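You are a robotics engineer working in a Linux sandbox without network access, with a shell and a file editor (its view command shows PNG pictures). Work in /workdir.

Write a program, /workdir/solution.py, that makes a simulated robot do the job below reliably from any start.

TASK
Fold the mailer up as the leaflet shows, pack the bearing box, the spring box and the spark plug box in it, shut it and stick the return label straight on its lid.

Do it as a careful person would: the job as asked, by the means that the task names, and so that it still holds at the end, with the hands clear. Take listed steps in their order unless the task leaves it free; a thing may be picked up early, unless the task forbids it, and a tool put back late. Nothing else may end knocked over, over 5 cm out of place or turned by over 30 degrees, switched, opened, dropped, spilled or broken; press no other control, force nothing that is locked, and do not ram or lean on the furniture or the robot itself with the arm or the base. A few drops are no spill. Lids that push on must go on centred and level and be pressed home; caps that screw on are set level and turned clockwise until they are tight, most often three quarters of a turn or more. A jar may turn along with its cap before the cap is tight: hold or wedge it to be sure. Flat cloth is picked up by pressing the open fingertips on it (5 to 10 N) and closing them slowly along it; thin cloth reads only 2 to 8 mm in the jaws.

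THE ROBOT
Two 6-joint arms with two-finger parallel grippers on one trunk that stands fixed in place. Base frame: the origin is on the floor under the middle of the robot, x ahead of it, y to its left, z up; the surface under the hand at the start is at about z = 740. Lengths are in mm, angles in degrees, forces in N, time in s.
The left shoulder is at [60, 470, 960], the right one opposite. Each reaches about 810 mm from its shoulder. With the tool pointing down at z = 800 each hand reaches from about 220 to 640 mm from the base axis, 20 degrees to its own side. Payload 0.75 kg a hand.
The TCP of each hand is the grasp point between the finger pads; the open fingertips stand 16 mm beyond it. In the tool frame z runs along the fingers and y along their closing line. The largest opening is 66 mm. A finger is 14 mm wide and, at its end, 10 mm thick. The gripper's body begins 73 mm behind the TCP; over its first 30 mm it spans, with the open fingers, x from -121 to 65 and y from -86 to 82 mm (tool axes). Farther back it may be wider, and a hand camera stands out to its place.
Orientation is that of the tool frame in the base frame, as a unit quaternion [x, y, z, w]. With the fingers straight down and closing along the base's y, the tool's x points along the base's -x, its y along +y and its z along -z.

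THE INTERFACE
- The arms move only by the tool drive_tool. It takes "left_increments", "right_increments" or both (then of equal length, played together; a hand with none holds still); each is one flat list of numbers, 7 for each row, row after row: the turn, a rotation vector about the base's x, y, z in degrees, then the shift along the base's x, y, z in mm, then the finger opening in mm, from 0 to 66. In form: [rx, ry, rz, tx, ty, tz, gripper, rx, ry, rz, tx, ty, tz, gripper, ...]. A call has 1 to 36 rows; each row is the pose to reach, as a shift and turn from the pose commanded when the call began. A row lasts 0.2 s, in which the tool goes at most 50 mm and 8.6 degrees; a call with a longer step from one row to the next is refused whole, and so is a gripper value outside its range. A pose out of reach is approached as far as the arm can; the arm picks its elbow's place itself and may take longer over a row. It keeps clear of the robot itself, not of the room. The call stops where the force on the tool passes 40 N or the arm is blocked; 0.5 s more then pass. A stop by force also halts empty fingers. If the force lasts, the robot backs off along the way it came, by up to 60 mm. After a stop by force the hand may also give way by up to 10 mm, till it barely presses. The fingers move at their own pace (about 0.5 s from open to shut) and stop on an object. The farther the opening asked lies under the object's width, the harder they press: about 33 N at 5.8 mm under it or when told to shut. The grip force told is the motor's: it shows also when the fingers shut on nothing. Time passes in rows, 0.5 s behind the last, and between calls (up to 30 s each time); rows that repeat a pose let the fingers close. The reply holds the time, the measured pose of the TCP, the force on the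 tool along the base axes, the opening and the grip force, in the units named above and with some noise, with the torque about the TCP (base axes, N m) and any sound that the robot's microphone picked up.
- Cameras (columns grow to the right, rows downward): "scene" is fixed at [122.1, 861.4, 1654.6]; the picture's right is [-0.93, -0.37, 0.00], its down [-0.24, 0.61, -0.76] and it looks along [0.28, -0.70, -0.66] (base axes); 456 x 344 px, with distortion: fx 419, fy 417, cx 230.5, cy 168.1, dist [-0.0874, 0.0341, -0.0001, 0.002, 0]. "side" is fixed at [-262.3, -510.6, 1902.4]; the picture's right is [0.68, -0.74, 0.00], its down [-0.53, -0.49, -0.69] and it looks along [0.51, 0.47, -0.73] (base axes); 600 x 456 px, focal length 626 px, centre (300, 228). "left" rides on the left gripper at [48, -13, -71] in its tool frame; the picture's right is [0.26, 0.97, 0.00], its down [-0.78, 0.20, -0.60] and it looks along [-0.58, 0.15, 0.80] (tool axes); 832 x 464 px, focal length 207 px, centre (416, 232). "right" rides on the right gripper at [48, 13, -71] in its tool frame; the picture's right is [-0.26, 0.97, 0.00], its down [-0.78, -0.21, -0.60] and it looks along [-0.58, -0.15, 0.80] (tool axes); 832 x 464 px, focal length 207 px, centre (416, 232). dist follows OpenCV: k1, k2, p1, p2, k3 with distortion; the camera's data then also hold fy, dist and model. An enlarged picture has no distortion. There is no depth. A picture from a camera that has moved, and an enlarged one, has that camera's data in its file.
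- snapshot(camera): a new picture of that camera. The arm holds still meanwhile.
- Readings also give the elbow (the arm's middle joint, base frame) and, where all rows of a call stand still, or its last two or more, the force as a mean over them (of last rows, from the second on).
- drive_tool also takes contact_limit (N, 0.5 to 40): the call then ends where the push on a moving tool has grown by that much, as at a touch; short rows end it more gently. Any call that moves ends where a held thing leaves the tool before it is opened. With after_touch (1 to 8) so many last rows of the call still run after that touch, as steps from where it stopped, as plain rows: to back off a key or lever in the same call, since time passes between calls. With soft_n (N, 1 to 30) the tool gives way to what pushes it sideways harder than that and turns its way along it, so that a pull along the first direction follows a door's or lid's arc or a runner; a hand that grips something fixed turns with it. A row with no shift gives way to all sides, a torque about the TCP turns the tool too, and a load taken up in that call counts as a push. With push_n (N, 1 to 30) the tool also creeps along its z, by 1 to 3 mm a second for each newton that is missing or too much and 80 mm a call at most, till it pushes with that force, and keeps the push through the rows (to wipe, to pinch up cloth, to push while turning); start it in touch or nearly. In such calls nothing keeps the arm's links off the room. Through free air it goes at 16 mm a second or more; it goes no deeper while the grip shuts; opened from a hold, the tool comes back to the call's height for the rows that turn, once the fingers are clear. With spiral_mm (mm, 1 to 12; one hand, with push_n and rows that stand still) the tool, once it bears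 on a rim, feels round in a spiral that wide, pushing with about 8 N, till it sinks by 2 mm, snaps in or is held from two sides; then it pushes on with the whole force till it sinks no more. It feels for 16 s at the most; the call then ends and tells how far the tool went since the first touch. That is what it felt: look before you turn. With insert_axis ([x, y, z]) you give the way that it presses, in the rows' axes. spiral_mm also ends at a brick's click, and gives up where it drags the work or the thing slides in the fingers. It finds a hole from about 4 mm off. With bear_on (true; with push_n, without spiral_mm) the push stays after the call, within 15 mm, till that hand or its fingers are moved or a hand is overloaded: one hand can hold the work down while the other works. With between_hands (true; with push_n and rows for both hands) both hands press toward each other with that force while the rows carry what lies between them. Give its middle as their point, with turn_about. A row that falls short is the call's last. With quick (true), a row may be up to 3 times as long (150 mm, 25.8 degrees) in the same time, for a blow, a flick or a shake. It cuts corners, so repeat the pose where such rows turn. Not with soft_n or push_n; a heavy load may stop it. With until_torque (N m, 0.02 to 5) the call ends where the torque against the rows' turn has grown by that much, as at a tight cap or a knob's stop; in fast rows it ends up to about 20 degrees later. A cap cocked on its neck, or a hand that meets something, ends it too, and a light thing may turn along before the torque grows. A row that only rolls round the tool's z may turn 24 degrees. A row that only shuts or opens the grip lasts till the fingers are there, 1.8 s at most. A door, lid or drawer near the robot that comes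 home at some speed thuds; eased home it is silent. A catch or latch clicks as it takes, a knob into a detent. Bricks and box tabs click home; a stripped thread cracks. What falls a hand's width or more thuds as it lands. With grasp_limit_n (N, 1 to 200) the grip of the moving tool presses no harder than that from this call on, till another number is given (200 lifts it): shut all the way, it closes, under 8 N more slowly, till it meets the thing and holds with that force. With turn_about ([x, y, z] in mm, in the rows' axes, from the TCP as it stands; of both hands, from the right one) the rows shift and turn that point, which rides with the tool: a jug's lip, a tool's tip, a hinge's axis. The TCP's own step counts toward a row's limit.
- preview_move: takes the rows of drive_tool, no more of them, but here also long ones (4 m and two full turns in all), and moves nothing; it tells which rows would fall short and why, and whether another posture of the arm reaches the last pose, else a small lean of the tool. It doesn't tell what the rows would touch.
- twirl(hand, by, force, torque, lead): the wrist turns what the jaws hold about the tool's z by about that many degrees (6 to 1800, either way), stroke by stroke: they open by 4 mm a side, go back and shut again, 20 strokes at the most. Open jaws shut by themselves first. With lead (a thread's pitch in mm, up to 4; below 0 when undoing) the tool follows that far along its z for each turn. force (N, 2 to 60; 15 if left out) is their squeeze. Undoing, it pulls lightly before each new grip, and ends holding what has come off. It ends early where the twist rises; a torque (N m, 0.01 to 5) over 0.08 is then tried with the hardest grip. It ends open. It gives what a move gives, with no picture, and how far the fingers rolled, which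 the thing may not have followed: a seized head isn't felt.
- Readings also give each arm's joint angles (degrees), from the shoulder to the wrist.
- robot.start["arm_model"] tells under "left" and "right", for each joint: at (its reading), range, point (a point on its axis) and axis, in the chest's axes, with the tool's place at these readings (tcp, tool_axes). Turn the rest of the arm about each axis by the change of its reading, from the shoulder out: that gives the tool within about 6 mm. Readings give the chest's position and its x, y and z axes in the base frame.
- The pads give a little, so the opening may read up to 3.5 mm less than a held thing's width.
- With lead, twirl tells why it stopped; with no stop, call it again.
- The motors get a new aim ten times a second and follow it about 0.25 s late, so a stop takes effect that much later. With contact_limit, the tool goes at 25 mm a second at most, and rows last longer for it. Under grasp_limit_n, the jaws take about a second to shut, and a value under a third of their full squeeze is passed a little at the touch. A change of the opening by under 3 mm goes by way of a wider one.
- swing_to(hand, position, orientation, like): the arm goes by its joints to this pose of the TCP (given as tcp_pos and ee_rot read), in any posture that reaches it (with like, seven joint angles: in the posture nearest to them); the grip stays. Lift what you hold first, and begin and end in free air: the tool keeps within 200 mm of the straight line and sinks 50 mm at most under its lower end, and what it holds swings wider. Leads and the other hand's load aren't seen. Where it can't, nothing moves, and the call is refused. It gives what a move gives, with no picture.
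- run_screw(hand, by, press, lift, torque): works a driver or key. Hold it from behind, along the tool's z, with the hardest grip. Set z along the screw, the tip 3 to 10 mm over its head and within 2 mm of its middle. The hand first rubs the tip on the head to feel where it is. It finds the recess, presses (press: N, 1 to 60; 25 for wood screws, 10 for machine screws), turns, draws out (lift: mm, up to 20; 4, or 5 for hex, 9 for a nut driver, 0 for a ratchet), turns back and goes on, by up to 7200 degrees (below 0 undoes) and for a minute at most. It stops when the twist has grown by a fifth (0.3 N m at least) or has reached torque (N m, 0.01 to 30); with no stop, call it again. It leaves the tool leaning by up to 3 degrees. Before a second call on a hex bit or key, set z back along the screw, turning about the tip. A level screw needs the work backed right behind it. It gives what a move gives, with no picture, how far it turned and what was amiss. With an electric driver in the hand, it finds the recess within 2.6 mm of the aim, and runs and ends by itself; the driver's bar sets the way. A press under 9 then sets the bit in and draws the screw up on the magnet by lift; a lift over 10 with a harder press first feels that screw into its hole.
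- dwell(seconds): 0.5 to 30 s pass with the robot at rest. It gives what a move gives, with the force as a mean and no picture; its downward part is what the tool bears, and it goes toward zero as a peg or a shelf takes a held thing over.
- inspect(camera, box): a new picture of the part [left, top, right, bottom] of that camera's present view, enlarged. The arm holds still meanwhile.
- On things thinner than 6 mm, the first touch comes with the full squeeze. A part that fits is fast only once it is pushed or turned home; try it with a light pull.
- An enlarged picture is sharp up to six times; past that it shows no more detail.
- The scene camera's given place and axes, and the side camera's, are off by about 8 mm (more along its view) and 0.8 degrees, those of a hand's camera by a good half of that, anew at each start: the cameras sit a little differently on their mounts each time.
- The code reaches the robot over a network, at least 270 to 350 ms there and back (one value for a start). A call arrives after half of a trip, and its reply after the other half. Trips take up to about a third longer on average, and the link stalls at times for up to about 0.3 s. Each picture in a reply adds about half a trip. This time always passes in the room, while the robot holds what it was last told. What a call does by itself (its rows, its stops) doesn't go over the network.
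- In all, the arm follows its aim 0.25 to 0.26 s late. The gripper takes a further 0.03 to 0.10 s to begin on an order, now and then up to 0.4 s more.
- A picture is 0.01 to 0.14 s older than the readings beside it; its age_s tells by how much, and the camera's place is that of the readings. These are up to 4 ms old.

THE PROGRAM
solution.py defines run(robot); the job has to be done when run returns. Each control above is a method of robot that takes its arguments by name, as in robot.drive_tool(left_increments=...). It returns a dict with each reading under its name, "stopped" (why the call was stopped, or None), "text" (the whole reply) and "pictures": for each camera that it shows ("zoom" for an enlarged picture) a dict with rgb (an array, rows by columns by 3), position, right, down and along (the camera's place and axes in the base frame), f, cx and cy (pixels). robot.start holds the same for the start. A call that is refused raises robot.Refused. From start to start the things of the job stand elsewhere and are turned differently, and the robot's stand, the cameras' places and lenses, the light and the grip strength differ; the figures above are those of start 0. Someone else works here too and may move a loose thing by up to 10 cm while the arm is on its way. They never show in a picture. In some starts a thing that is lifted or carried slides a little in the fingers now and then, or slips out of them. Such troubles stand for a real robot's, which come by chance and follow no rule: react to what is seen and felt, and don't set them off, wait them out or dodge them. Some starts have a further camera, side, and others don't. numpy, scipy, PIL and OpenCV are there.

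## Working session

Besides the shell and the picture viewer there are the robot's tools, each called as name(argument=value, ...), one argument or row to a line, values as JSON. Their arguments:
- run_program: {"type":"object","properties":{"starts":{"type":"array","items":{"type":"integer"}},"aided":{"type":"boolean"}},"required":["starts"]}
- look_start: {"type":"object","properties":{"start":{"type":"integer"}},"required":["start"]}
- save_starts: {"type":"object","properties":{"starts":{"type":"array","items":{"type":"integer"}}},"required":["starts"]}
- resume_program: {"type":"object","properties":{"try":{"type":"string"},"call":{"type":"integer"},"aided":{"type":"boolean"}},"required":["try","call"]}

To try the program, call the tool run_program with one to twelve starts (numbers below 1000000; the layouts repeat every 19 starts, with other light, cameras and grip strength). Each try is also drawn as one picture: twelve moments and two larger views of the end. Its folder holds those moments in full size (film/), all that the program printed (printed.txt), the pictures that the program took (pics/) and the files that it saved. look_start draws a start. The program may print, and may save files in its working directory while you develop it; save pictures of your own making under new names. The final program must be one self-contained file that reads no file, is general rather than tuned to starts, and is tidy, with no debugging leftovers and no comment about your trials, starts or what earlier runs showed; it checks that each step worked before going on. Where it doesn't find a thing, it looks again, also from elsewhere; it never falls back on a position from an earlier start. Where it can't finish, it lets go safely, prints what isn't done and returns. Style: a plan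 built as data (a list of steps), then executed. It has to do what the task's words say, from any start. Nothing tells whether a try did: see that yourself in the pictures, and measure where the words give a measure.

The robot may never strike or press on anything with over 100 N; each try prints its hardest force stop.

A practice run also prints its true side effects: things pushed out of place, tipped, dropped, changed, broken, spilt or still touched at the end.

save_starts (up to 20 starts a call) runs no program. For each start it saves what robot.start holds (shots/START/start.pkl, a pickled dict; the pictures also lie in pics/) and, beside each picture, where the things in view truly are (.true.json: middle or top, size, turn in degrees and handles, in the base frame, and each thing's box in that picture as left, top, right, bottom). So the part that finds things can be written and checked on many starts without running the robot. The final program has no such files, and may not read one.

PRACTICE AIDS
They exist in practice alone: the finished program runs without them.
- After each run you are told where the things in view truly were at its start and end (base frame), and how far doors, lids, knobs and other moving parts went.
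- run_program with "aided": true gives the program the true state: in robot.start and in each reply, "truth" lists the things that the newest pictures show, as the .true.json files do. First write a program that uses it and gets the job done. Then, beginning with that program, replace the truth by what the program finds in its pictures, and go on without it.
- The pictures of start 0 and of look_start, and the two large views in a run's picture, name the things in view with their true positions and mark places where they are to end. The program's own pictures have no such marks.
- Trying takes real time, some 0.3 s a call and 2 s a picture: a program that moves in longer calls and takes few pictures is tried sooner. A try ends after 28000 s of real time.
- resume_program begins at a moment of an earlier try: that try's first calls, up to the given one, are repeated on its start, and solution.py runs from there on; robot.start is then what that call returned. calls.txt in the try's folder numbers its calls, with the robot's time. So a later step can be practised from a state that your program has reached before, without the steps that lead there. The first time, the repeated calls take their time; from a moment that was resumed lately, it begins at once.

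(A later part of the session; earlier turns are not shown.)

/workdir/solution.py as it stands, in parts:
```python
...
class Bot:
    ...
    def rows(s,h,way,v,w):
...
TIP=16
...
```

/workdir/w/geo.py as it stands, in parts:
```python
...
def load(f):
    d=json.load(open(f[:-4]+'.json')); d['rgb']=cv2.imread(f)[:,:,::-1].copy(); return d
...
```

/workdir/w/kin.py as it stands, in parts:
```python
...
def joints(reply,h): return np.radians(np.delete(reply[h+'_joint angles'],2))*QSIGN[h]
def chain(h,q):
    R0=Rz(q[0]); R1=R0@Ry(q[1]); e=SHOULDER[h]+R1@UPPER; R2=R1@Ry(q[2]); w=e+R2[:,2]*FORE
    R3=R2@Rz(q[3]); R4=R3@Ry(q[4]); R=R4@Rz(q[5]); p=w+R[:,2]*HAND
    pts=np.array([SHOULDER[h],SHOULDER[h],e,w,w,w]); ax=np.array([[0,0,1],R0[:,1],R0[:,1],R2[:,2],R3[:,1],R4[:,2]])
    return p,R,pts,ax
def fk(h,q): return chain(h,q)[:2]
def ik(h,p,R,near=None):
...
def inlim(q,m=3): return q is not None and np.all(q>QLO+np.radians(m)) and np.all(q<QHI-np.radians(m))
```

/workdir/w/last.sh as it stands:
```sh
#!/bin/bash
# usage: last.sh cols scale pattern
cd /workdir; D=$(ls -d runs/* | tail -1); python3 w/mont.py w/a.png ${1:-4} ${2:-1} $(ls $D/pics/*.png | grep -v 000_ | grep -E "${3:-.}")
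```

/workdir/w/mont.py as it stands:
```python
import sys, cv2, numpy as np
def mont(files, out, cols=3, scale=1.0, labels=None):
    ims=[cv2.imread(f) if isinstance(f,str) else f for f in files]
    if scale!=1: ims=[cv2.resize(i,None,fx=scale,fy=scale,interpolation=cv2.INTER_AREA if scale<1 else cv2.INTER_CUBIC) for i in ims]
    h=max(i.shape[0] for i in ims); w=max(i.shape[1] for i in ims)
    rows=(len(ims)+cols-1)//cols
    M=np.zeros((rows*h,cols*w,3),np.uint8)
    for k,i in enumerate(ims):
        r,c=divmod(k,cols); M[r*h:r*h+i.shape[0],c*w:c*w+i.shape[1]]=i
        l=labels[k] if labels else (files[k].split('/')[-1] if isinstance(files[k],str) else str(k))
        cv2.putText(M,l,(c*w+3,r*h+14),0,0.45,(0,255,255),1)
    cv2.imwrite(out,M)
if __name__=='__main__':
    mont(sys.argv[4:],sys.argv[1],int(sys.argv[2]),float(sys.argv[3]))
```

```bash
cd /workdir
cat > w/lib1.py <<'E'
import numpy as np, cv2, pickle
from scipy.spatial.transform import Rotation as Rot
np.set_printoptions(precision=1, suppress=True, linewidth=200)
HANDS=('left','right'); TIP=16.
def unit(v):
    v=np.asarray(v,float); return v/np.linalg.norm(v)
def rot(axis,deg): return Rot.from_rotvec(unit(axis)*np.radians(deg)).as_matrix()
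def rv(R): return np.degrees(Rot.from_matrix(R).as_rotvec())
def vr(v): return Rot.from_rotvec(np.radians(v)).as_matrix()
def tool(z,y):
    z=unit(z); y=np.asarray(y,float); y=unit(y-z*(y@z)); return np.column_stack([np.cross(y,z),y,z])
def sind(a): return np.sin(np.radians(a))
def cosd(a): return np.cos(np.radians(a))
DOWN=tool([0,0,-1],[0,1,0])
def project(c,P):
    P=np.asarray(P,float)-np.asarray(c['position'],float)
    z=P@np.asarray(c['along']); x=P@np.asarray(c['right'])/z; y=P@np.asarray(c['down'])/z
    if c.get('dist') is not None:
        k1,k2,p1,p2,k3=c['dist']; r2=x*x+y*y; s=1+k1*r2+k2*r2*r2+k3*r2**3
        x,y=x*s+2*p1*x*y+p2*(r2+2*x*x), y*s+p1*(r2+2*y*y)+2*p2*x*y
    return np.stack([c['cx']+c['f']*x,c['cy']+c.get('fy',c['f'])*y],-1)
E
cat w/kin.py >> w/lib1.py; cat >> w/lib1.py <<'E'
STIFF=np.array([43,265,227,10,37,10.4])
def gtorque(h,q):
    p,R,pts,ax=chain(h,q); e,w=pts[2],pts[3]; s=pts[0]
    ms=[(0.79,s+(e-s)*.85,1),(0.32,e+(w-e)*.35,2),(0.41,e+(w-e)*.85,3),(0.115,w+R[:,2]*47,4),(0.65,w+R[:,2]*95-R[:,0]*12,5)]
    t=np.zeros(6)
    for m,c,j in ms: t[:j+1]+=(ax[:j+1]*np.cross((c-pts[:j+1])/1000,[0,0,-9.81*m])).sum(1)
    return t
def jac(h,q):
    p,R,pts,ax=chain(h,q); return np.cross(ax,(p+R[:,2]*TIP-pts)/1000)
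def sag(h,q):
    t=gtorque(h,q)
    return np.radians(t*[0,.18,.125,1,.6,2.8]),np.radians(np.array([.17,.43,.3,.25,.33,.2])+abs(t)*[0,.095,.04,0,0,0])
class K:
    "key pose: p = point between the fingertips, R, opening g, push f (N), n rows, side: which fingertip p means"
    def __init__(s,p=None,R=None,g=None,f=None,n=None,side=0,joint=False): s.p,s.R,s.g,s.f,s.n,s.side,s.joint=p,R,g,f,n,side,joint
class Frame:
    def __init__(s,c,yaw,z=740):
        s.o=np.array([c[0],c[1],z],float); s.R=rot([0,0,1],yaw)
    def p(s,*x): return s.o+s.R@np.array(x,float).ravel()
    def v(s,*x): return s.R@np.array(x,float).ravel()
    def inv(s,p): return s.R.T@(np.asarray(p)-s.o)
    def tool(s,z,y): return tool(s.v(z),s.v(y))
def truth(r): return {t['name']:t for t in r.get('truth',[])}
class Bot:
    def __init__(s,robot,off):
        s.r=robot; s.last=robot.start; s.off=dict(zip(HANDS,np.radians(off))); s.M=None
        s.cmd={};s.des={};s.sign={h:np.zeros(6) for h in HANDS}; s.q={}; s.g={h:robot.start[h+'_opening'] for h in HANDS}
        try: st=pickle.load(open('/workdir/w/state.pkl','rb')) if robot.start['time']>0 else None
        except Exception: st=None
        if st: s.cmd,s.des,s.sign,s.q,s.g=st
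        else:
            for h in HANDS: s.sync(h)
    def qread(s,h):
        L=s.last; q=joints(L,h); return ik(h,np.array(L[h+'_tcp_pos']),Rot.from_quat(L[h+'_ee_rot']).as_matrix(),q)
    def pose(s,h):
        p,R=fk(h,s.qread(h)+s.off[h]); return p+R[:,2]*TIP,R
    def sync(s,h):
        q=s.qread(h); p,R=fk(h,q-sag(h,q)[0])
        s.last=s.r.swing_to(hand=h,position=list(p),orientation=list(Rot.from_matrix(R).as_quat()),like=s.last[h+'_joint angles'])
        s.cmd[h]=(p,R); s.q[h]=q+s.off[h]; s.des[h]=(*s.pose(h),np.zeros(3))
    def path(s,h,keys,v,w):
        p,R,f=s.des[h]; g=s.g[h]; q=s.q[h]; out=[]
        for k in keys:
            R1=R if k.R is None else k.R; g1=g if k.g is None else k.g; f1=np.zeros(3) if k.f is None else np.asarray(k.f,float)
            p1=p if k.p is None else np.asarray(k.p,float)-R1[:,1]*k.side*g1/2; d=rv(R1@R.T)
            if k.joint:
                q0=q; q1=ik(h,p1-R1[:,2]*TIP,R1); n=int(np.degrees(abs(q1-q0)).dot([.25,.25,.25,.12,.15,.12]))+2
                assert inlim(q1),(h,np.degrees(q1))
            else: n=k.n or max(1,int(np.ceil(max(np.linalg.norm(p1-p)/v,np.linalg.norm(d)/w))))
            for t in np.arange(1,n+1)/n:
                if k.joint: q=q0+(q1-q0)*t; pt,Rt=fk(h,q); pt=pt+Rt[:,2]*TIP
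                else:
                    pt,Rt=p+(p1-p)*t,vr(d*t)@R; q=ik(h,pt-Rt[:,2]*TIP,Rt,q); assert inlim(q,1),(h,pt,None if q is None else np.degrees(q))
                out.append((pt,Rt,f+(f1-f)*t,g+(g1-g)*t if k.n else g1,q))
            p,R,f,g=p1,R1,f1,g1
        return out
    def go(s,v=25,w=5,show=True,**kw):
        paths={h:s.path(h,kw.pop(h),v,w) for h in HANDS if h in kw}; n=max(map(len,paths.values())); rows={h:[] for h in paths}
        prev={h:s.cmd[h] for h in paths}
        for i in range(n):
            new={}
            for h,P in paths.items():
                p,R,f,g,q=P[min(i,len(P)-1)]; tq=jac(h,q)@f/STIFF; tq0=jac(h,q)@s.des[h][2]/STIFF
                s.sign[h]=np.clip(s.sign[h]+np.degrees(q+tq-s.q[h]-tq0)/.08,-1,1); s.q[h]=q; s.des[h]=(p,R,f); s.g[h]=g
                c,b=sag(h,q); new[h]=fk(h,q-s.off[h]-c+b*s.sign[h]+tq)
            m=int(max(max(np.linalg.norm(new[h][0]-prev[h][0])/49,np.linalg.norm(rv(new[h][1]@prev[h][1].T))/8.5) for h in paths))+1
            for h in paths:
                rows[h]+=[(prev[h][0]+(new[h][0]-prev[h][0])*t,vr(rv(new[h][1]@prev[h][1].T)*t)@prev[h][1],s.g[h]) for t in np.arange(1,m+1)/m]
            prev=new
        for a in range(0,len(next(iter(rows.values()))),36):
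            args={h+'_increments':[float(x) for p,R,g in rows[h][a:a+36] for x in (*rv(R@s.cmd[h][1].T),*(p-s.cmd[h][0]),g)] for h in rows}
            s.last=s.r.drive_tool(**args,**kw)
            for h in rows: s.cmd[h]=rows[h][a:a+36][-1][:2]
            s.rec(kw)
            if s.last['stopped']: raise RuntimeError(s.last['stopped'])
        if show:
            for h in rows: s.show(h)
        extra=[l for l in s.last['text'].split('\n') if not l.startswith(('left','right','chest','time','stop'))]
        if extra: print('   ',extra)
    def force(s,h):
        "push of the fingertips on the world, from the joints' deflection"
        q=s.qread(h); c,b=sag(h,q); t=(ik(h,*s.cmd[h],q)-q+c-b*s.sign[h])*STIFF; W=1/(b*STIFF)
        return np.linalg.lstsq(jac(h,q)*W[:,None],t*W,rcond=None)[0]
    def show(s,h):
        p,R=s.pose(h); M=s.M
        print(f"t{s.last['time']:.0f} {h[0]} p{M.inv(p)} e{M.R.T@(p-s.des[h][0])} F{M.R.T@s.force(h)} g{s.last[h+'_opening']}")
    def rec(s,kw,pic=None,r=None):
        with open('log.pkl','ab') as f: pickle.dump(dict(state=(s.cmd,s.des,s.sign,s.q,s.g),kw=kw,pic=pic,r={k:v for k,v in (r or s.last).items() if k not in('pictures','text','arm_model')}),f)
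    def snap(s,cam):
        r=s.r.snapshot(camera=cam); s.rec('pic',r['pictures'],r); return r
    def zoom(s,cam,P,half):
        c=s.c0[cam]; u,v=project(c,P); d=half*c['f']/((np.asarray(P)-c['position'])@c['along'])
        H,W=c['rgb'].shape[:2]; dx=d*W/H
        r=s.r.inspect(camera=cam,box=[int(round(x)) for x in (max(0,u-dx),max(0,v-d),min(W,u+dx),min(H,v+d))]); s.rec('pic',r['pictures'],r); return r
    def angles(s,cams=('side',),P=(0,40,20),half=200):
        T={}
        for c in cams: T.update(truth(s.zoom(c,s.M.p(P),half) if c in('side','scene') else s.snap(c)))
        ab=lambda n:''.join(w[0] for w in n.split()[1:]); m=T.get('mailer')
        print('   ',' '.join(f"{ab(n)}={t['now']:.0f}" for n,t in sorted(T.items()) if 'now' in t and abs(t['now'])>.5),'|',(m['centre'],m['yaw'],m['tilt']) if m else '')
        return T
CAL={0:([[.8,.44,-.56,-.96,2.9,-.3],[.12,.2,-.14,-.06,.78,-1.0]],(370.2,-21.1),-84.0),13:([[.63,-.13,-.01,-1.37,.07,1.2],[1.22,.15,.03,-2.66,-2.07,2.3]],(330.6,15.8),-88.24)}
def setup(robot,k):
    b=Bot(robot,CAL[k][0]); b.M=Frame(*CAL[k][1:]); b.c0=pickle.load(open(f'/workdir/shots/{k}/start.pkl','rb'))['pictures']; return b,b.M
E
cat > w/exp.py <<'E'
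def run(robot):
    b,M=setup(robot,0)
    b.go(left=[K(np.array([330,400,1000.]),DOWN,66,joint=True)],show=False)
    P=(285,-20)
    for name,el,g,yv,side in (('vert',90,0,(0,1,0),0),('y60',60,0,(0,0,-1),0),('y48',48,0,(0,0,-1),0),('open40',40,66,(0,0,-1),1),('x50',50,0,(0,1,0),0),('x70',70,0,(0,1,0),0)):
        R=M.tool((-cosd(el),0,-sind(el)),yv)
        if not inlim(ik('right',M.p(*P,40),R)) or abs(ik('right',M.p(*P,40),R)[5])>2.4: R=R@np.diag([-1,-1,1]); side=-side
        print(name,np.degrees(ik('right',M.p(*P,40),R)))
        b.go(right=[K(M.p(*P,60),R,g,side=side,joint=True),K(M.p(*P,12),side=side)],show=False); 
        for z in (8,4,0,-4):
            b.go(right=[K(M.p(*P,z),side=side,n=2)],show=False); p,R=b.pose('right'); print('  ',z,M.inv(p+R[:,1]*side*b.last['right_opening']/2),M.R.T@b.force('right'),b.last['right_force'],b.last['right_opening'])
        b.zoom('scene',M.p(*P,10),40)
        b.go(right=[K(M.p(*P,60),side=side)],show=False)
E
cat w/lib1.py w/exp.py > solution.py
```

```text
(no output)
```

run_program(
  starts=[0],
  aided=true,
)

```text
start 0: the program ran to its end; ended at 87 s after 47 calls; force stops 0; side effects: none; picture: runs/008_start0/film.png
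truly, at the start (base frame, mm): mailer middle [374.0, -22.0, 741.0], turned -84.0 degrees; bearing box middle [595.0, 392.0, 749.0], turned -48.0 degrees; mailer inside top [378.0, -21.0, 743.0], turned -84.0 degrees; spring box middle [424.0, 280.0, 749.0], turned 48.0 degrees; spark plug box middle [605.0, 232.0, 751.0], turned 101.0 degrees; return label middle [554.0, -312.0, 815.0], turned -120.0 degrees; mailer front wall middle [287.0, -30.0, 741.0], turned to 0.0 degrees (shut 90.0, open 0.0); mailer right outer wall middle [388.0, -156.0, 741.0], turned to -0.0 degrees (shut 90.0, open 0.0); mailer right front ear middle [300.0, -155.0, 741.0], turned to -0.0 degrees (shut 90.0, open 0.0); mailer right wall top middle [391.0, -191.0, 741.0], turned to 0.0 degrees (shut 90.0, open 0.0); mailer back wall middle [462.0, -13.0, 741.0], turned to -0.0 degrees (shut 90.0, open 0.0); mailer right back ear middle [473.0, -138.0, 741.0], turned to 0.0 degrees (shut 90.0, open 0.0); mailer right inner wall middle [394.0, -225.0, 741.0], turned to 0.0 degrees (shut 90.0, open 0.0); mailer left front ear middle [276.0, 94.0, 741.0], turned to -0.0 degrees (shut 90.0, open 0.0); mailer left outer wall middle [361.0, 113.0, 741.0], turned to -0.0 degrees (shut 90.0, open 0.0); mailer left back ear middle [448.0, 111.0, 741.0], turned to 0.0 degrees (shut 90.0, open 0.0)
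truly, at the end (base frame, mm): mailer middle [374.0, -22.0, 741.0], turned -84.0 degrees; bearing box middle [595.0, 392.0, 749.0], turned -48.0 degrees; mailer inside top [378.0, -21.0, 743.0], turned -84.0 degrees; spring box middle [424.0, 280.0, 749.0], turned 48.0 degrees; spark plug box middle [605.0, 232.0, 751.0], turned 101.0 degrees; return label middle [554.0, -312.0, 815.0], turned -120.0 degrees; mailer right inner wall middle [394.0, -225.0, 741.0], turned to 0.0 degrees (shut 90.0, open 0.0); mailer right wall top middle [391.0, -191.0, 741.0], turned to 0.0 degrees (shut 90.0, open 0.0); mailer right outer wall middle [388.0, -156.0, 741.0], turned to -0.0 degrees (shut 90.0, open 0.0); mailer right front ear middle [300.0, -155.0, 741.0], turned to -0.0 degrees (shut 90.0, open 0.0); label feeder middle [591.0, -334.0, 777.0], turned -120.0 degrees; mailer right lid wing middle [560.0, -119.0, 741.0], turned to 0.0 degrees (shut 90.0, open 0.0); mailer front wall middle [287.0, -30.0, 741.0], turned to 0.0 degrees (shut 90.0, open 0.0); mailer back wall middle [462.0, -13.0, 741.0], turned to -0.0 degrees (shut 90.0, open 0.0); mailer left inner wall middle [354.0, 181.0, 741.0], turned to 0.0 degrees (shut 90.0, open 0.0); mailer lid middle [548.0, -5.0, 741.0], turned to -0.0 degrees (shut 90.0, open 0.0)
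truly, parts that move: mailer front wall turns from 90 (shut) to 0 (open) degrees: 0 at the start, 0 to 0 on the way, 0 at the end; mailer right outer wall turns from 90 (shut) to 0 (open) degrees: -0 at the start, -0 to -0 on the way, -0 at the end; mailer right front ear turns from 90 (shut) to 0 (open) degrees: -0 at the start, -0 to -0 on the way, -0 at the end; mailer right wall top turns from 90 (shut) to 0 (open) degrees: 0 at the start, 0 to 0 on the way, 0 at the end; mailer back wall turns from 90 (shut) to 0 (open) degrees: -0 at the start, -0 to -0 on the way, -0 at the end; mailer right back ear turns from 90 (shut) to 0 (open) degrees: 0 at the start, 0 to 0 on the way, 0 at the end; mailer right inner wall turns from 90 (shut) to 0 (open) degrees: 0 at the start, 0 to 0 on the way, 0 at the end; mailer left front ear turns from 90 (shut) to 0 (open) degrees: -0 at the start, -0 to -0 on the way, -0 at the end
vert [ 27.   22.8 118.3   0.   38.8 111. ]
   8 [286.4 -19.    7.4] [-0.  -1.2  3.5] [0.7, 1.0, 2.8] 0.0
   4 [286.6 -19.4   3. ] [ 0.1 -1.6  5.9] [1.4, 0.9, 3.1] 0.0
   0 [286.9 -20.   -0.4] [ 0.1 -1.5  7.5] [0.7, 0.8, 1.6] 0.0
   -4 [286.8 -20.2  -1. ] [-0.5  0.1  2.5] [-3.9, -2.1, 12.4] 0.0
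y60 [ 11.   24.6 123.7  49.9  40.6 -36.3]
   8 [284.4 -20.    7.6] [ 0.6 -1.   1.2] [-5.0, -1.0, 3.7] 0.0
   4 [284.8 -19.7   3.1] [ 0.5 -1.2  1. ] [-4.7, -1.8, 3.0] 0.0
   0 [284.8 -19.1   2.8] [ 0.1 -0.1  0.1] [-10.2, -4.4, 15.0] 0.0
   -4 [284.8 -18.9   2.8] [-1.   1.6 -4.1] [-15.8, -9.3, 28.4] 0.0
y48 [  5.2  28.8 123.7  62.2  49.1 127.8]
   8 [284.5 -18.2   7. ] [ 0.3 -0.1  0.3] [-5.4, -0.1, 2.5] 0.0
   4 [284.6 -18.    4.6] [ 0.2 -0.1  0.2] [-4.4, -1.6, 5.1] 0.0
   0 [284.5 -17.8   4.3] [-0.3  0.7 -1.3] [-7.4, -3.7, 16.0] 0.0
   -4 [284.6 -17.7   4.2] [-0.9  1.8 -3.6] [-12.5, -5.6, 25.0] 0.0
open40 [  1.9  32.5 122.9  67.4  55.8 120.1]
   8 [285.6 -19.1   6.8] [-0.2 -0.3 -0.3] [-4.9, -0.9, 3.5] 66.0
   4 [285.9 -18.7   6.1] [-0.7  0.3 -1.1] [-9.6, -4.9, 13.5] 65.3
   0 [285.8 -18.4   5.9] [-1.1  0.9 -2.4] [-10.4, -8.4, 21.7] 64.6
   -4 [285.6 -18.4   6.1] [-1.6  1.6 -3.6] [-14.5, -10.3, 28.1] 63.9
x50 [  6.1  27.9 123.8  60.6  47.6  40. ]
   8 [284.  -19.8   7.3] [ 0.6 -0.2  1.2] [-4.5, -0.9, 3.5] 0.0
   4 [284.1 -19.8   3.3] [ 0.5 -0.3  1.2] [-4.3, -1.1, 3.7] 0.0
   0 [284.  -19.4   3. ] [0.2 0.5 0.2] [-9.1, -5.4, 14.8] 0.0
   -4 [284.1 -19.3   2.9] [-0.4  1.5 -2.1] [-13.9, -10.3, 25.7] 0.0
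x70 [ 16.3  22.5 122.7  34.7  36.2  71.7]
   8 [284.4 -21.2   7.2] [0.3 0.2 1. ] [0.5, 0.0, 2.3] 0.0
   4 [284.3 -21.4   3.7] [0.2 0.3 0.9] [-1.3, -0.6, 3.2] 0.0
   0 [284.1 -20.2   1.1] [0.1 0.4 0.1] [-4.8, -4.7, 8.8] 0.0
   -4 [284.1 -20.    0.9] [-0.8  2.2 -3.3] [-13.5, -7.8, 21.3] 0.0
```

```bash
cd /workdir && cat > w/t.py <<'E'
exec(open('/workdir/w/lib1.py').read())
def logs(d):
    out=[]
    with open(d+'/log.pkl','rb') as f:
        while True:
            try: out.append(pickle.load(f))
            except EOFError: return out
X=[];Y=[]
for l in logs('runs/008_start0'):
    if l['kw']=='pic': continue
    r=l['r'];h='right';q=joints(r,h); q=ik(h,np.array(r[h+'_tcp_pos']),Rot.from_quat(r[h+'_ee_rot']).as_matrix(),q)
    p,R,pts,ax=chain(h,q); t=np.cross(ax,(p-pts)/1000)@np.array(r[h+'_force'])+ax@np.array(r[h+'_wrist_torque'])
    X.append(ik(h,*l['state'][0][h],q)-q+sag(h,q)[0]); Y.append(-t)
X=np.array(X);Y=np.array(Y)
for j in range(6):
    A=np.c_[X[:,j],np.ones(len(X))]; w=np.linalg.lstsq(A,Y[:,j],rcond=None)[0]; print(j,w.round(2),np.std(Y[:,j]-A@w).round(2),np.std(Y[:,j]).round(2))
E
python3 w/t.py
python3 - <<'E'
s=open('/workdir/w/lib1.py').read()
s=s.replace("""; W=1/(b*STIFF)
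        return np.linalg.lstsq(jac(h,q)*W[:,None],t*W,rcond=None)[0]""","""
        return np.linalg.solve(jac(h,q)[:3],t[:3])""")
s=s.replace("def setup(","""def pick(h,p,R):
    "R or R rolled half a turn, whichever keeps the roll joint nearer its middle"
    return min((R,R@np.diag([-1,-1,1.])),key=lambda R:abs(ik(h,p-R[:,2]*TIP,R)[5]))
def setup(""")
open('/workdir/w/lib1.py','w').write(s)
E
cat > w/exp.py <<'E'
def run(robot):
    b,M=setup(robot,0)
    RL=M.tool((.4,0,-1),(0,1,0)); RR=M.tool((0,0,-1),(0,-1,0))
    b.go(left=[K(M.p(-30,0,150),RL,0,joint=True),K(M.p(-30,0,20))],right=[K(M.p(248,0,100),pick('right',M.p(248,0,0),RR),0,joint=True),K(M.p(248,0,15))])
    b.go(left=[K(M.p(-30,0,4),n=3),K(f=(0,0,-15),n=3)],right=[K(M.p(248,0,0),n=4)])
    b.go(right=[K(M.p(240,0,0),n=3),K(f=M.v(-3,0,0),n=3)])
    b.angles(P=(200,0,0),half=100)
    for a in (5,10,20,40,60):
        b.go(right=[K(M.p(103+137*cosd(a),0,137*sind(a)),f=M.v(-3*cosd(a),0,-3*sind(a))*(a<30),n=4)])
        b.angles(P=(200,0,0),half=100)
E
cat w/lib1.py w/exp.py > solution.py
```

```text
0 [115.1   0.1] 0.41 0.5
1 [100.5  -0.1] 1.25 2.16
2 [186.9  -0.6] 0.86 1.45
3 [40.5  0.2] 0.29 0.36
4 [166.   -0.1] 0.63 1.29
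5 [9. 0.] 0.06 0.1
```

run_program(
  starts=[0],
  aided=true,
)

```text
start 0: the program ran to its end; ended at 30 s after 17 calls; force stops 0; side effects: return box is still touched; picture: runs/009_start0/film.png
truly, at the start (base frame, mm): mailer middle [374.0, -22.0, 741.0], turned -84.0 degrees; bearing box middle [595.0, 392.0, 749.0], turned -48.0 degrees; mailer inside top [378.0, -21.0, 743.0], turned -84.0 degrees; spring box middle [424.0, 280.0, 749.0], turned 48.0 degrees; spark plug box middle [605.0, 232.0, 751.0], turned 101.0 degrees; return label middle [554.0, -312.0, 815.0], turned -120.0 degrees; mailer front wall middle [287.0, -30.0, 741.0], turned to 0.0 degrees (shut 90.0, open 0.0); mailer right outer wall middle [388.0, -156.0, 741.0], turned to -0.0 degrees (shut 90.0, open 0.0); mailer right front ear middle [300.0, -155.0, 741.0], turned to -0.0 degrees (shut 90.0, open 0.0); mailer right wall top middle [391.0, -191.0, 741.0], turned to 0.0 degrees (shut 90.0, open 0.0); mailer back wall middle [462.0, -13.0, 741.0], turned to -0.0 degrees (shut 90.0, open 0.0); mailer right back ear middle [473.0, -138.0, 741.0], turned to 0.0 degrees (shut 90.0, open 0.0); mailer right inner wall middle [394.0, -225.0, 741.0], turned to 0.0 degrees (shut 90.0, open 0.0); mailer left front ear middle [276.0, 94.0, 741.0], turned to -0.0 degrees (shut 90.0, open 0.0); mailer left outer wall middle [361.0, 113.0, 741.0], turned to -0.0 degrees (shut 90.0, open 0.0); mailer left back ear middle [448.0, 111.0, 741.0], turned to 0.0 degrees (shut 90.0, open 0.0)
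truly, at the end (base frame, mm): mailer middle [373.0, -17.0, 741.0], turned -84.0 degrees; bearing box middle [595.0, 392.0, 749.0], turned -48.0 degrees; mailer inside top [377.0, -17.0, 743.0], turned -84.0 degrees; spring box middle [424.0, 280.0, 749.0], turned 48.0 degrees; spark plug box middle [605.0, 232.0, 751.0], turned 101.0 degrees; return label middle [554.0, -312.0, 815.0], turned -120.0 degrees; mailer front wall middle [286.0, -26.0, 742.0], turned to 0.1 degrees (shut 90.0, open 0.0); mailer back wall middle [461.0, -9.0, 741.0], turned to 0.0 degrees (shut 90.0, open 0.0); mailer left outer wall middle [360.0, 117.0, 742.0], turned to 0.4 degrees (shut 90.0, open 0.0); mailer left front ear middle [275.0, 99.0, 742.0], turned to 0.0 degrees (shut 90.0, open 0.0); mailer left back ear middle [448.0, 115.0, 742.0], turned to 0.0 degrees (shut 90.0, open 0.0); mailer right wall top middle [390.0, -187.0, 742.0], turned to 1.1 degrees (shut 90.0, open 0.0); mailer right inner wall middle [393.0, -221.0, 744.0], turned to 1.1 degrees (shut 90.0, open 0.0); mailer left wall top middle [357.0, 152.0, 742.0], turned to -0.0 degrees (shut 90.0, open 0.0); mailer right outer wall middle [387.0, -152.0, 742.0], turned to 0.7 degrees (shut 90.0, open 0.0); mailer right back ear middle [472.0, -133.0, 742.0], turned to 0.0 degrees (shut 90.0, open 0.0)
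truly, parts that move: mailer front wall turns from 90 (shut) to 0 (open) degrees: 0 at the start, 0 to 0.1 on the way, 0.1 at the end; mailer right outer wall turns from 90 (shut) to 0 (open) degrees: -0 at the start, -0 to 0.7 on the way, 0.7 at the end; mailer right front ear turns from 90 (shut) to 0 (open) degrees: -0 at the start, -0 to -0 on the way, 0 at the end; mailer right wall top turns from 90 (shut) to 0 (open) degrees: 0 at the start, 0 to 1.1 on the way, 1.1 at the end; mailer back wall turns from 90 (shut) to 0 (open) degrees: -0 at the start, -0 to -0 on the way, 0 at the end; mailer right back ear turns from 90 (shut) to 0 (open) degrees: 0 at the start, 0 to 0 on the way, 0 at the end; mailer right inner wall turns from 90 (shut) to 0 (open) degrees: 0 at the start, 0 to 1.1 on the way, 1.1 at the end; mailer left front ear turns from 90 (shut) to 0 (open) degrees: -0 at the start, -0 to -0 on the way, 0 at the end
t14 l p[-28.8  -0.5  21. ] e[ 1.2 -0.5  1. ] F[-0.4 -0.2 -0.2] g0.1
t14 r p[248.7   1.4  14. ] e[ 0.7  1.4 -1. ] F[ 1.6 -3.9  5.2] g0.0
t16 l p[-31.6  -2.2   4.3] e[-1.6 -2.2  0.3] F[  4.2   2.9 -18.9] g0.1
t16 r p[249.4  -0.2  -1.2] e[ 1.4 -0.2 -1.2] F[-0.3  0.3  1.3] g0.0
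t18 r p[236.4  -0.    0.2] e[-3.6 -0.   0.2] F[-1.4 -2.3  2.3] g0.0
     | ([374.0, -18.0, 741.0], -84.0, 0)
t21 r p[224.9  -4.9  12.8] e[-14.6  -4.9   0.8] F[ 0.2 -0.5  0.4] g0.0
    riw=1 row=1 rwt=1 | ([373.0, -18.0, 741.0], -84.0, 0)
t23 r p[223.2  -5.3  24.6] e[-14.8  -5.3   0.8] F[-1.8  3.3 -3.5] g0.0
    riw=1 row=1 rwt=1 | ([373.0, -18.0, 741.0], -84.0, 0)
t25 r p[217.7  -6.   46.9] e[-14.   -6.    0.1] F[-0.3  0.4 -0.4] g0.0
    riw=1 row=1 rwt=1 | ([373.0, -18.0, 741.0], -84.0, 0)
t27 r p[208.2   0.4  87.3] e[ 0.3  0.4 -0.7] F[ 0.6 -1.   1.5] g0.0
    riw=1 row=1 rwt=1 | ([373.0, -17.0, 741.0], -84.0, 0)
t29 r p[173.3   0.1 116.2] e[ 1.8  0.1 -2.4] F[-4.   5.7 -1.6] g0.0
    riw=1 row=1 rwt=1 | ([373.0, -17.0, 741.0], -84.0, 0)
```

```bash
cd /workdir && w/last.sh 3 0.6
```

```text
(no output)
```

View /workdir/w/a.png

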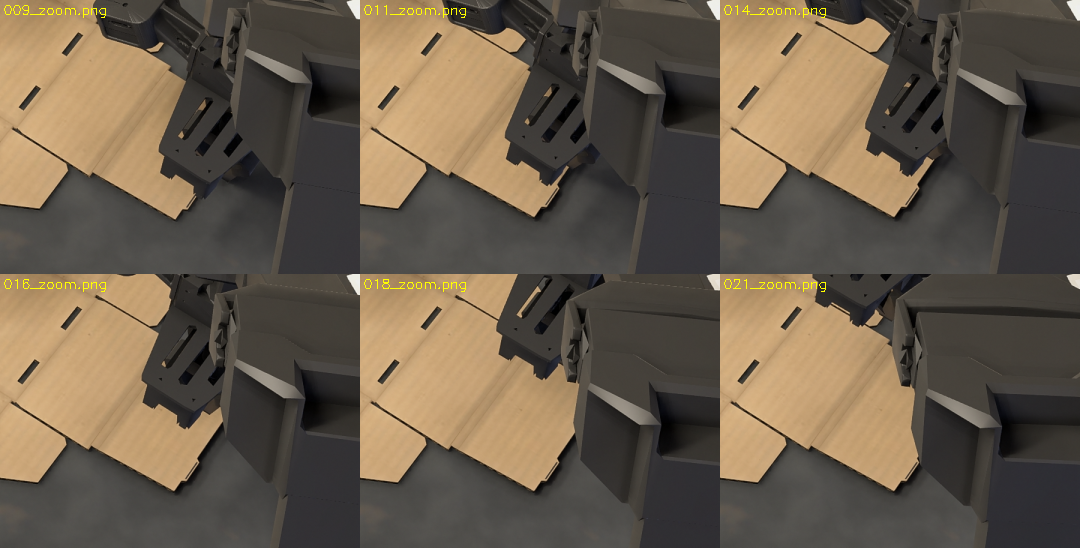

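```bash
cd /workdir && cat >> w/lib1.py <<'E'
def logs(d):
    out=[]
    with open(d+'/log.pkl','rb') as f:
        while True:
            try: out.append(pickle.load(f))
            except EOFError: return out
E
cat > w/exp.py <<'E'
def run(robot):
    b,M=setup(robot,0)
    P=(285,-20); R=M.tool((-.4,0,-1),(0,1,0)); R=pick('right',M.p(*P,0),R)
    b.go(right=[K(M.p(*P,60),R,0,joint=True),K(M.p(*P,12)),K(M.p(*P,1),n=3)],show=False)
    for d in [(0,0,-2),(0,0,-4),(0,0,-6),(0,0,-8),(0,3,-8),(0,6,-8),(0,9,-8),(0,3,-8),(0,-3,-8),(0,-6,-8),(0,-9,-8),(0,0,-8),(3,0,-8),(6,0,-8),(0,0,-8),(-4,0,-8),(0,0,-8),(0,0,-6),(0,0,-4),(0,0,-2),(0,0,0),(0,0,2),(0,0,4)]:
        b.go(right=[K(M.p(*P,1)+M.v(d),n=1),K(n=2)],show=False)
E
cat w/lib1.py w/exp.py > solution.py
cat > w/t.py <<'E'
exec(open('/workdir/w/lib1.py').read())
import glob
np.set_printoptions(precision=2,floatmode='fixed',sign=' ')
for l in logs(sorted(glob.glob('runs/*'))[-1]):
    r=l['r'];h='right';q=joints(r,h); q=ik(h,np.array(r[h+'_tcp_pos']),Rot.from_quat(r[h+'_ee_rot']).as_matrix(),q)
    p,R,pts,ax=chain(h,q); t=np.cross(ax,(p-pts)/1000)@np.array(r[h+'_force'])+ax@np.array(r[h+'_wrist_torque'])
    print(np.degrees(ik(h,*l['state'][0][h],q)-q+sag(h,q)[0])[:5],-t[:5],r[h+'_force'])
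E
```

```text
(no output)
```

run_program(
  starts=[0],
  aided=true,
)

```text
start 0: the program crashed; ended at 19 s after 8 calls; force stops 1, the hardest at 54 N; side effects: none; picture: runs/010_start0/film.png
truly, at the start (base frame, mm): mailer middle [374.0, -22.0, 741.0], turned -84.0 degrees; bearing box middle [595.0, 392.0, 749.0], turned -48.0 degrees; mailer inside top [378.0, -21.0, 743.0], turned -84.0 degrees; spring box middle [424.0, 280.0, 749.0], turned 48.0 degrees; spark plug box middle [605.0, 232.0, 751.0], turned 101.0 degrees; return label middle [554.0, -312.0, 815.0], turned -120.0 degrees; mailer front wall middle [287.0, -30.0, 741.0], turned to 0.0 degrees (shut 90.0, open 0.0); mailer right outer wall middle [388.0, -156.0, 741.0], turned to -0.0 degrees (shut 90.0, open 0.0); mailer right front ear middle [300.0, -155.0, 741.0], turned to -0.0 degrees (shut 90.0, open 0.0); mailer right wall top middle [391.0, -191.0, 741.0], turned to 0.0 degrees (shut 90.0, open 0.0); mailer back wall middle [462.0, -13.0, 741.0], turned to -0.0 degrees (shut 90.0, open 0.0); mailer right back ear middle [473.0, -138.0, 741.0], turned to 0.0 degrees (shut 90.0, open 0.0); mailer right inner wall middle [394.0, -225.0, 741.0], turned to 0.0 degrees (shut 90.0, open 0.0); mailer left front ear middle [276.0, 94.0, 741.0], turned to -0.0 degrees (shut 90.0, open 0.0); mailer left outer wall middle [361.0, 113.0, 741.0], turned to -0.0 degrees (shut 90.0, open 0.0); mailer left back ear middle [448.0, 111.0, 741.0], turned to 0.0 degrees (shut 90.0, open 0.0)
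truly, at the end (base frame, mm): mailer middle [374.0, -22.0, 741.0], turned -84.0 degrees; bearing box middle [595.0, 392.0, 749.0], turned -48.0 degrees; mailer inside top [378.0, -21.0, 743.0], turned -84.0 degrees; spring box middle [424.0, 280.0, 749.0], turned 48.0 degrees; spark plug box middle [605.0, 232.0, 751.0], turned 101.0 degrees; return label middle [554.0, -312.0, 815.0], turned -120.0 degrees; mailer right inner wall middle [394.0, -225.0, 741.0], turned to 0.0 degrees (shut 90.0, open 0.0); mailer right wall top middle [391.0, -191.0, 741.0], turned to 0.0 degrees (shut 90.0, open 0.0); mailer right outer wall middle [388.0, -156.0, 741.0], turned to -0.0 degrees (shut 90.0, open 0.0); mailer right front ear middle [300.0, -155.0, 741.0], turned to -0.0 degrees (shut 90.0, open 0.0); mailer right back ear middle [473.0, -138.0, 741.0], turned to 0.0 degrees (shut 90.0, open 0.0); label feeder middle [591.0, -334.0, 777.0], turned -120.0 degrees; mailer right lid wing middle [560.0, -119.0, 741.0], turned to 0.0 degrees (shut 90.0, open 0.0); mailer front wall middle [287.0, -30.0, 741.0], turned to 0.0 degrees (shut 90.0, open 0.0); mailer back wall middle [462.0, -13.0, 741.0], turned to -0.0 degrees (shut 90.0, open 0.0); mailer lid middle [548.0, -5.0, 741.0], turned to -0.0 degrees (shut 90.0, open 0.0)
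truly, parts that move: mailer front wall turns from 90 (shut) to 0 (open) degrees: 0 at the start, 0 to 0 on the way, 0 at the end; mailer right outer wall turns from 90 (shut) to 0 (open) degrees: -0 at the start, -0 to -0 on the way, -0 at the end; mailer right front ear turns from 90 (shut) to 0 (open) degrees: -0 at the start, -0 to -0 on the way, -0 at the end; mailer right wall top turns from 90 (shut) to 0 (open) degrees: 0 at the start, 0 to 0 on the way, 0 at the end; mailer back wall turns from 90 (shut) to 0 (open) degrees: -0 at the start, -0 to -0 on the way, -0 at the end; mailer right back ear turns from 90 (shut) to 0 (open) degrees: 0 at the start, 0 to 0 on the way, 0 at the end; mailer right inner wall turns from 90 (shut) to 0 (open) degrees: 0 at the start, 0 to 0 on the way, 0 at the end; mailer left front ear turns from 90 (shut) to 0 (open) degrees: -0 at the start, -0 to -0 on the way, -0 at the end
Traceback (most recent call last):
  File "solution.py", line 165, in run
    b.go(right=[K(M.p(*P,1)+M.v(d),n=1),K(n=2)],show=False)
    ~~~~^^^^^^^^^^^^^^^^^^^^^^^^^^^^^^^^^^^^^^^^^^^^^^^^^^^
  File "solution.py", line 122, in go
    if s.last['stopped']: raise RuntimeError(s.last['stopped'])
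                          ^^^^^^^^^^^^^^^^^^^^^^^^^^^^^^^^^^^^^
RuntimeError: stopped in row 3 (right hand): the force on the tool passed its limit at 54 N (the readings are from after the stop); the commanded pose is now the measured one
```

```bash
cd /workdir && python3 w/t.py
```

```text
[-0.12 -1.13  0.60  0.16 -0.32] [ 0.62 -0.23  1.99 -0.10  1.21] [6.7, 1.8, -2.5]
[-0.12  1.05 -0.01  0.64 -0.83] [-0.17  1.68 -1.94  0.20 -1.63] [-6.9, -2.9, 9.8]
[-0.11  1.34 -0.11  0.96 -1.07] [-0.37  3.05 -3.61  0.40 -2.84] [-13.1, -5.2, 17.5]
[-0.07  1.69 -0.35  1.00 -1.20] [ 0.27  4.45 -5.54  0.91 -3.81] [-19.5, -10.2, 25.7]
[-0.07  2.03 -0.39  1.34 -1.45] [ 0.15  5.58 -5.15  0.77 -4.00] [-20.0, -10.0, 29.1]
[ 0.14  2.41 -0.54  1.26 -1.99] [ 0.30  2.94 -0.32  0.14 -1.03] [-4.0, -3.2, 11.4]
```

```bash
cd /workdir && sed -i 's/^STIFF=.*/STIFF=np.array([180,260,500,70,280,10.])/' w/lib1.py && sed -i "s/{t\['now'\]:.0f}/{t['now']:.1f}/" w/lib1.py && cat > w/exp.py <<'E'
def run(robot):
    b,M=setup(robot,0)
    RL=M.tool((.4,0,-1),(0,1,0)); t=6
    RR=pick('right',M.p(240,0,0),M.tool((-sind(t),0,-cosd(t)),(1,0,0))); sd=np.sign(RR[:,1]@M.v(1,0,0)); g=50
    b.go(left=[K(M.p(-30,0,150),RL,0,joint=True),K(M.p(-30,0,20))],right=[K(M.p(242,0,100),RR,g,joint=True,side=sd),K(M.p(242,0,15),side=sd)],show=False)
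    b.go(left=[K(M.p(-30,0,4),n=3),K(f=(0,0,-15),n=3)],right=[K(M.p(242,0,-.5),n=4,side=sd)])
    b.angles(P=(200,0,0),half=100)
    b.go(right=[K(M.p(231,0,0),n=4,side=sd)]); print(b.last['right_force'])
    b.angles(('side','right'),P=(200,0,0),half=100)
    for a in (1.5,3,5,8,12,20,30,45,60):
        b.go(right=[K(M.p(103+127*cosd(a),0,127*sind(a)),n=3,side=sd)]); print(b.last['right_force'])
        b.angles(('right',))
    b.go(right=[K(M.p(260,0,110),side=sd)])
    b.angles(('side','right'),P=(100,0,0),half=150)
E
cat w/lib1.py w/exp.py > solution.py
```

```text
(no output)
```

run_program(
  starts=[0],
  aided=true,
)

```text
start 0: the program ran to its end; ended at 40 s after 30 calls; force stops 0; side effects: return box is still touched; picture: runs/011_start0/film.png
truly, at the start (base frame, mm): mailer middle [374.0, -22.0, 741.0], turned -84.0 degrees; bearing box middle [595.0, 392.0, 749.0], turned -48.0 degrees; mailer inside top [378.0, -21.0, 743.0], turned -84.0 degrees; spring box middle [424.0, 280.0, 749.0], turned 48.0 degrees; spark plug box middle [605.0, 232.0, 751.0], turned 101.0 degrees; return label middle [554.0, -312.0, 815.0], turned -120.0 degrees; mailer front wall middle [287.0, -30.0, 741.0], turned to 0.0 degrees (shut 90.0, open 0.0); mailer right outer wall middle [388.0, -156.0, 741.0], turned to -0.0 degrees (shut 90.0, open 0.0); mailer right front ear middle [300.0, -155.0, 741.0], turned to -0.0 degrees (shut 90.0, open 0.0); mailer right wall top middle [391.0, -191.0, 741.0], turned to 0.0 degrees (shut 90.0, open 0.0); mailer back wall middle [462.0, -13.0, 741.0], turned to -0.0 degrees (shut 90.0, open 0.0); mailer right back ear middle [473.0, -138.0, 741.0], turned to 0.0 degrees (shut 90.0, open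 0.0); mailer right inner wall middle [394.0, -225.0, 741.0], turned to 0.0 degrees (shut 90.0, open 0.0); mailer left front ear middle [276.0, 94.0, 741.0], turned to -0.0 degrees (shut 90.0, open 0.0); mailer left outer wall middle [361.0, 113.0, 741.0], turned to -0.0 degrees (shut 90.0, open 0.0); mailer left back ear middle [448.0, 111.0, 741.0], turned to 0.0 degrees (shut 90.0, open 0.0)
truly, at the end (base frame, mm): mailer middle [374.0, -22.0, 741.0], turned -84.0 degrees; bearing box middle [595.0, 392.0, 749.0], turned -48.0 degrees; mailer inside top [378.0, -22.0, 743.0], turned -84.0 degrees; spring box middle [424.0, 280.0, 749.0], turned 48.0 degrees; spark plug box middle [605.0, 232.0, 751.0], turned 101.0 degrees; return label middle [554.0, -312.0, 815.0], turned -120.0 degrees; mailer back wall middle [462.0, -13.0, 741.0], turned to 0.0 degrees (shut 90.0, open 0.0); mailer front wall middle [287.0, -31.0, 741.0], turned to 0.0 degrees (shut 90.0, open 0.0); mailer left outer wall middle [361.0, 112.0, 741.0], turned to 0.0 degrees (shut 90.0, open 0.0); mailer left back ear middle [448.0, 111.0, 741.0], turned to 0.0 degrees (shut 90.0, open 0.0); mailer left front ear middle [276.0, 94.0, 742.0], turned to 0.0 degrees (shut 90.0, open 0.0); mailer right inner wall middle [394.0, -225.0, 743.0], turned to 1.0 degrees (shut 90.0, open 0.0); mailer left wall top middle [357.0, 147.0, 742.0], turned to -0.0 degrees (shut 90.0, open 0.0); mailer right wall top middle [391.0, -191.0, 742.0], turned to 0.9 degrees (shut 90.0, open 0.0); mailer right outer wall middle [388.0, -156.0, 741.0], turned to 0.0 degrees (shut 90.0, open 0.0); mailer left inner wall middle [354.0, 181.0, 742.0], turned to -0.0 degrees (shut 90.0, open 0.0)
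truly, parts that move: mailer front wall turns from 90 (shut) to 0 (open) degrees: 0 at the start, 0 to 0 on the way, 0 at the end; mailer right outer wall turns from 90 (shut) to 0 (open) degrees: -0 at the start, -0 to 2.9 on the way, 0 at the end; mailer right front ear turns from 90 (shut) to 0 (open) degrees: -0 at the start, -0 to -0 on the way, 0 at the end; mailer right wall top turns from 90 (shut) to 0 (open) degrees: 0 at the start, 0 to 1.9 on the way, 0.9 at the end; mailer back wall turns from 90 (shut) to 0 (open) degrees: -0 at the start, -0 to -0 on the way, 0 at the end; mailer right back ear turns from 90 (shut) to 0 (open) degrees: 0 at the start, 0 to 0 on the way, 0 at the end; mailer right inner wall turns from 90 (shut) to 0 (open) degrees: 0 at the start, 0 to 1.6 on the way, 1 at the end; mailer left front ear turns from 90 (shut) to 0 (open) degrees: -0 at the start, -0 to -0 on the way, 0 at the end
t16 l p[-29.4  -0.7   4.5] e[ 0.6 -0.7  0.5] F[ -2.9  -1.  -13.7] g0.1
t16 r p[218.7   0.7   2.5] e[1.6 0.7 0.4] F[-7.   5.9 -6.3] g49.7
     | ([374.0, -22.0, 741.0], -84.0, 0)
t18 r p[208.4   0.7   2.7] e[2.3 0.7 0.1] F[-0.6 -4.8  2.6] g50.4
[-4.5, -6.4, 3.0]
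     | ([374.0, -22.0, 741.0], -84.0, 0)
t21 r p[208.2   1.    5.2] e[ 3.1  1.  -0.7] F[-1.2 -1.5  1.3] g50.5
[1.0, -4.0, -4.7]
    row=1.1 | ([374.0, -22.0, 741.0], -84.0, 0)
t23 r p[208.    1.4   8.4] e[ 3.   1.4 -0.8] F[-0.2 -3.6  3.1] g50.4
[2.2, -2.4, -4.5]
    riw=0.6 row=1.7 rwt=0.8 | ([374.0, -22.0, 741.0], -84.0, 0)
t25 r p[207.7   1.5  13.5] e[ 3.1  1.5 -0.2] F[-1.2 -1.5  0.6] g50.3
[1.0, -3.9, -4.6]
    riw=1.6 row=2.9 rwt=1.9 | ([374.0, -22.0, 741.0], -84.0, 0)
t27 r p[204.7   1.3  19. ] e[ 0.8  1.3 -1.3] F[ 4.6 -6.9  7. ] g50.1
[-0.6, -0.8, -4.6]
    riw=1.0 rwt=0.9 | ([374.0, -22.0, 741.0], -84.0, 0)
t29 r p[203.2   0.6  28.5] e[ 0.8  0.6 -0.5] F[ 1.2 -1.1  1.5] g50.1
[-0.7, -0.5, -4.3]
    riw=1.0 rwt=0.9 | ([374.0, -22.0, 741.0], -84.0, 0)
t31 r p[198.1   0.1  46.1] e[0.6 0.1 0.1] F[ 0.2  1.5 -1. ] g50.1
[-1.2, -0.5, -4.6]
    riw=1.0 rwt=0.9 | ([374.0, -22.0, 741.0], -84.0, 0)
t33 r p[188.5   1.   66.2] e[0.3 1.  0.1] F[ 4.1 -4.9  3.1] g50.1
[-1.4, -1.0, -5.3]
    riw=1.0 rwt=0.9 | ([374.0, -22.0, 741.0], -84.0, 0)
t35 r p[168.1  -0.3  92.1] e[ 0.2 -0.3 -0.3] F[0.2 0.7 0. ] g50.1
[-0.9, -0.5, -4.3]
    riw=1.0 rwt=0.9 | ([374.0, -22.0, 741.0], -84.0, 0)
t36 r p[143.1   0.3 111.7] e[ 1.4  0.3 -0.9] F[-0.3  1.   0.4] g50.1
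[-4.4, -6.1, -0.9]
    riw=1.0 rwt=0.9 | ([374.0, -22.0, 741.0], -84.0, 0)
t39 r p[234.1   2.4 112.1] e[-1.1  2.4 -0.5] F[  5.  -13.2   7.5] g50.1
    riw=1.0 rwt=0.9 | ([374.0, -22.0, 741.0], -84.0, 0)
```

```bash
cd /workdir && w/last.sh 4 0.5
```

```text
(no output)
```

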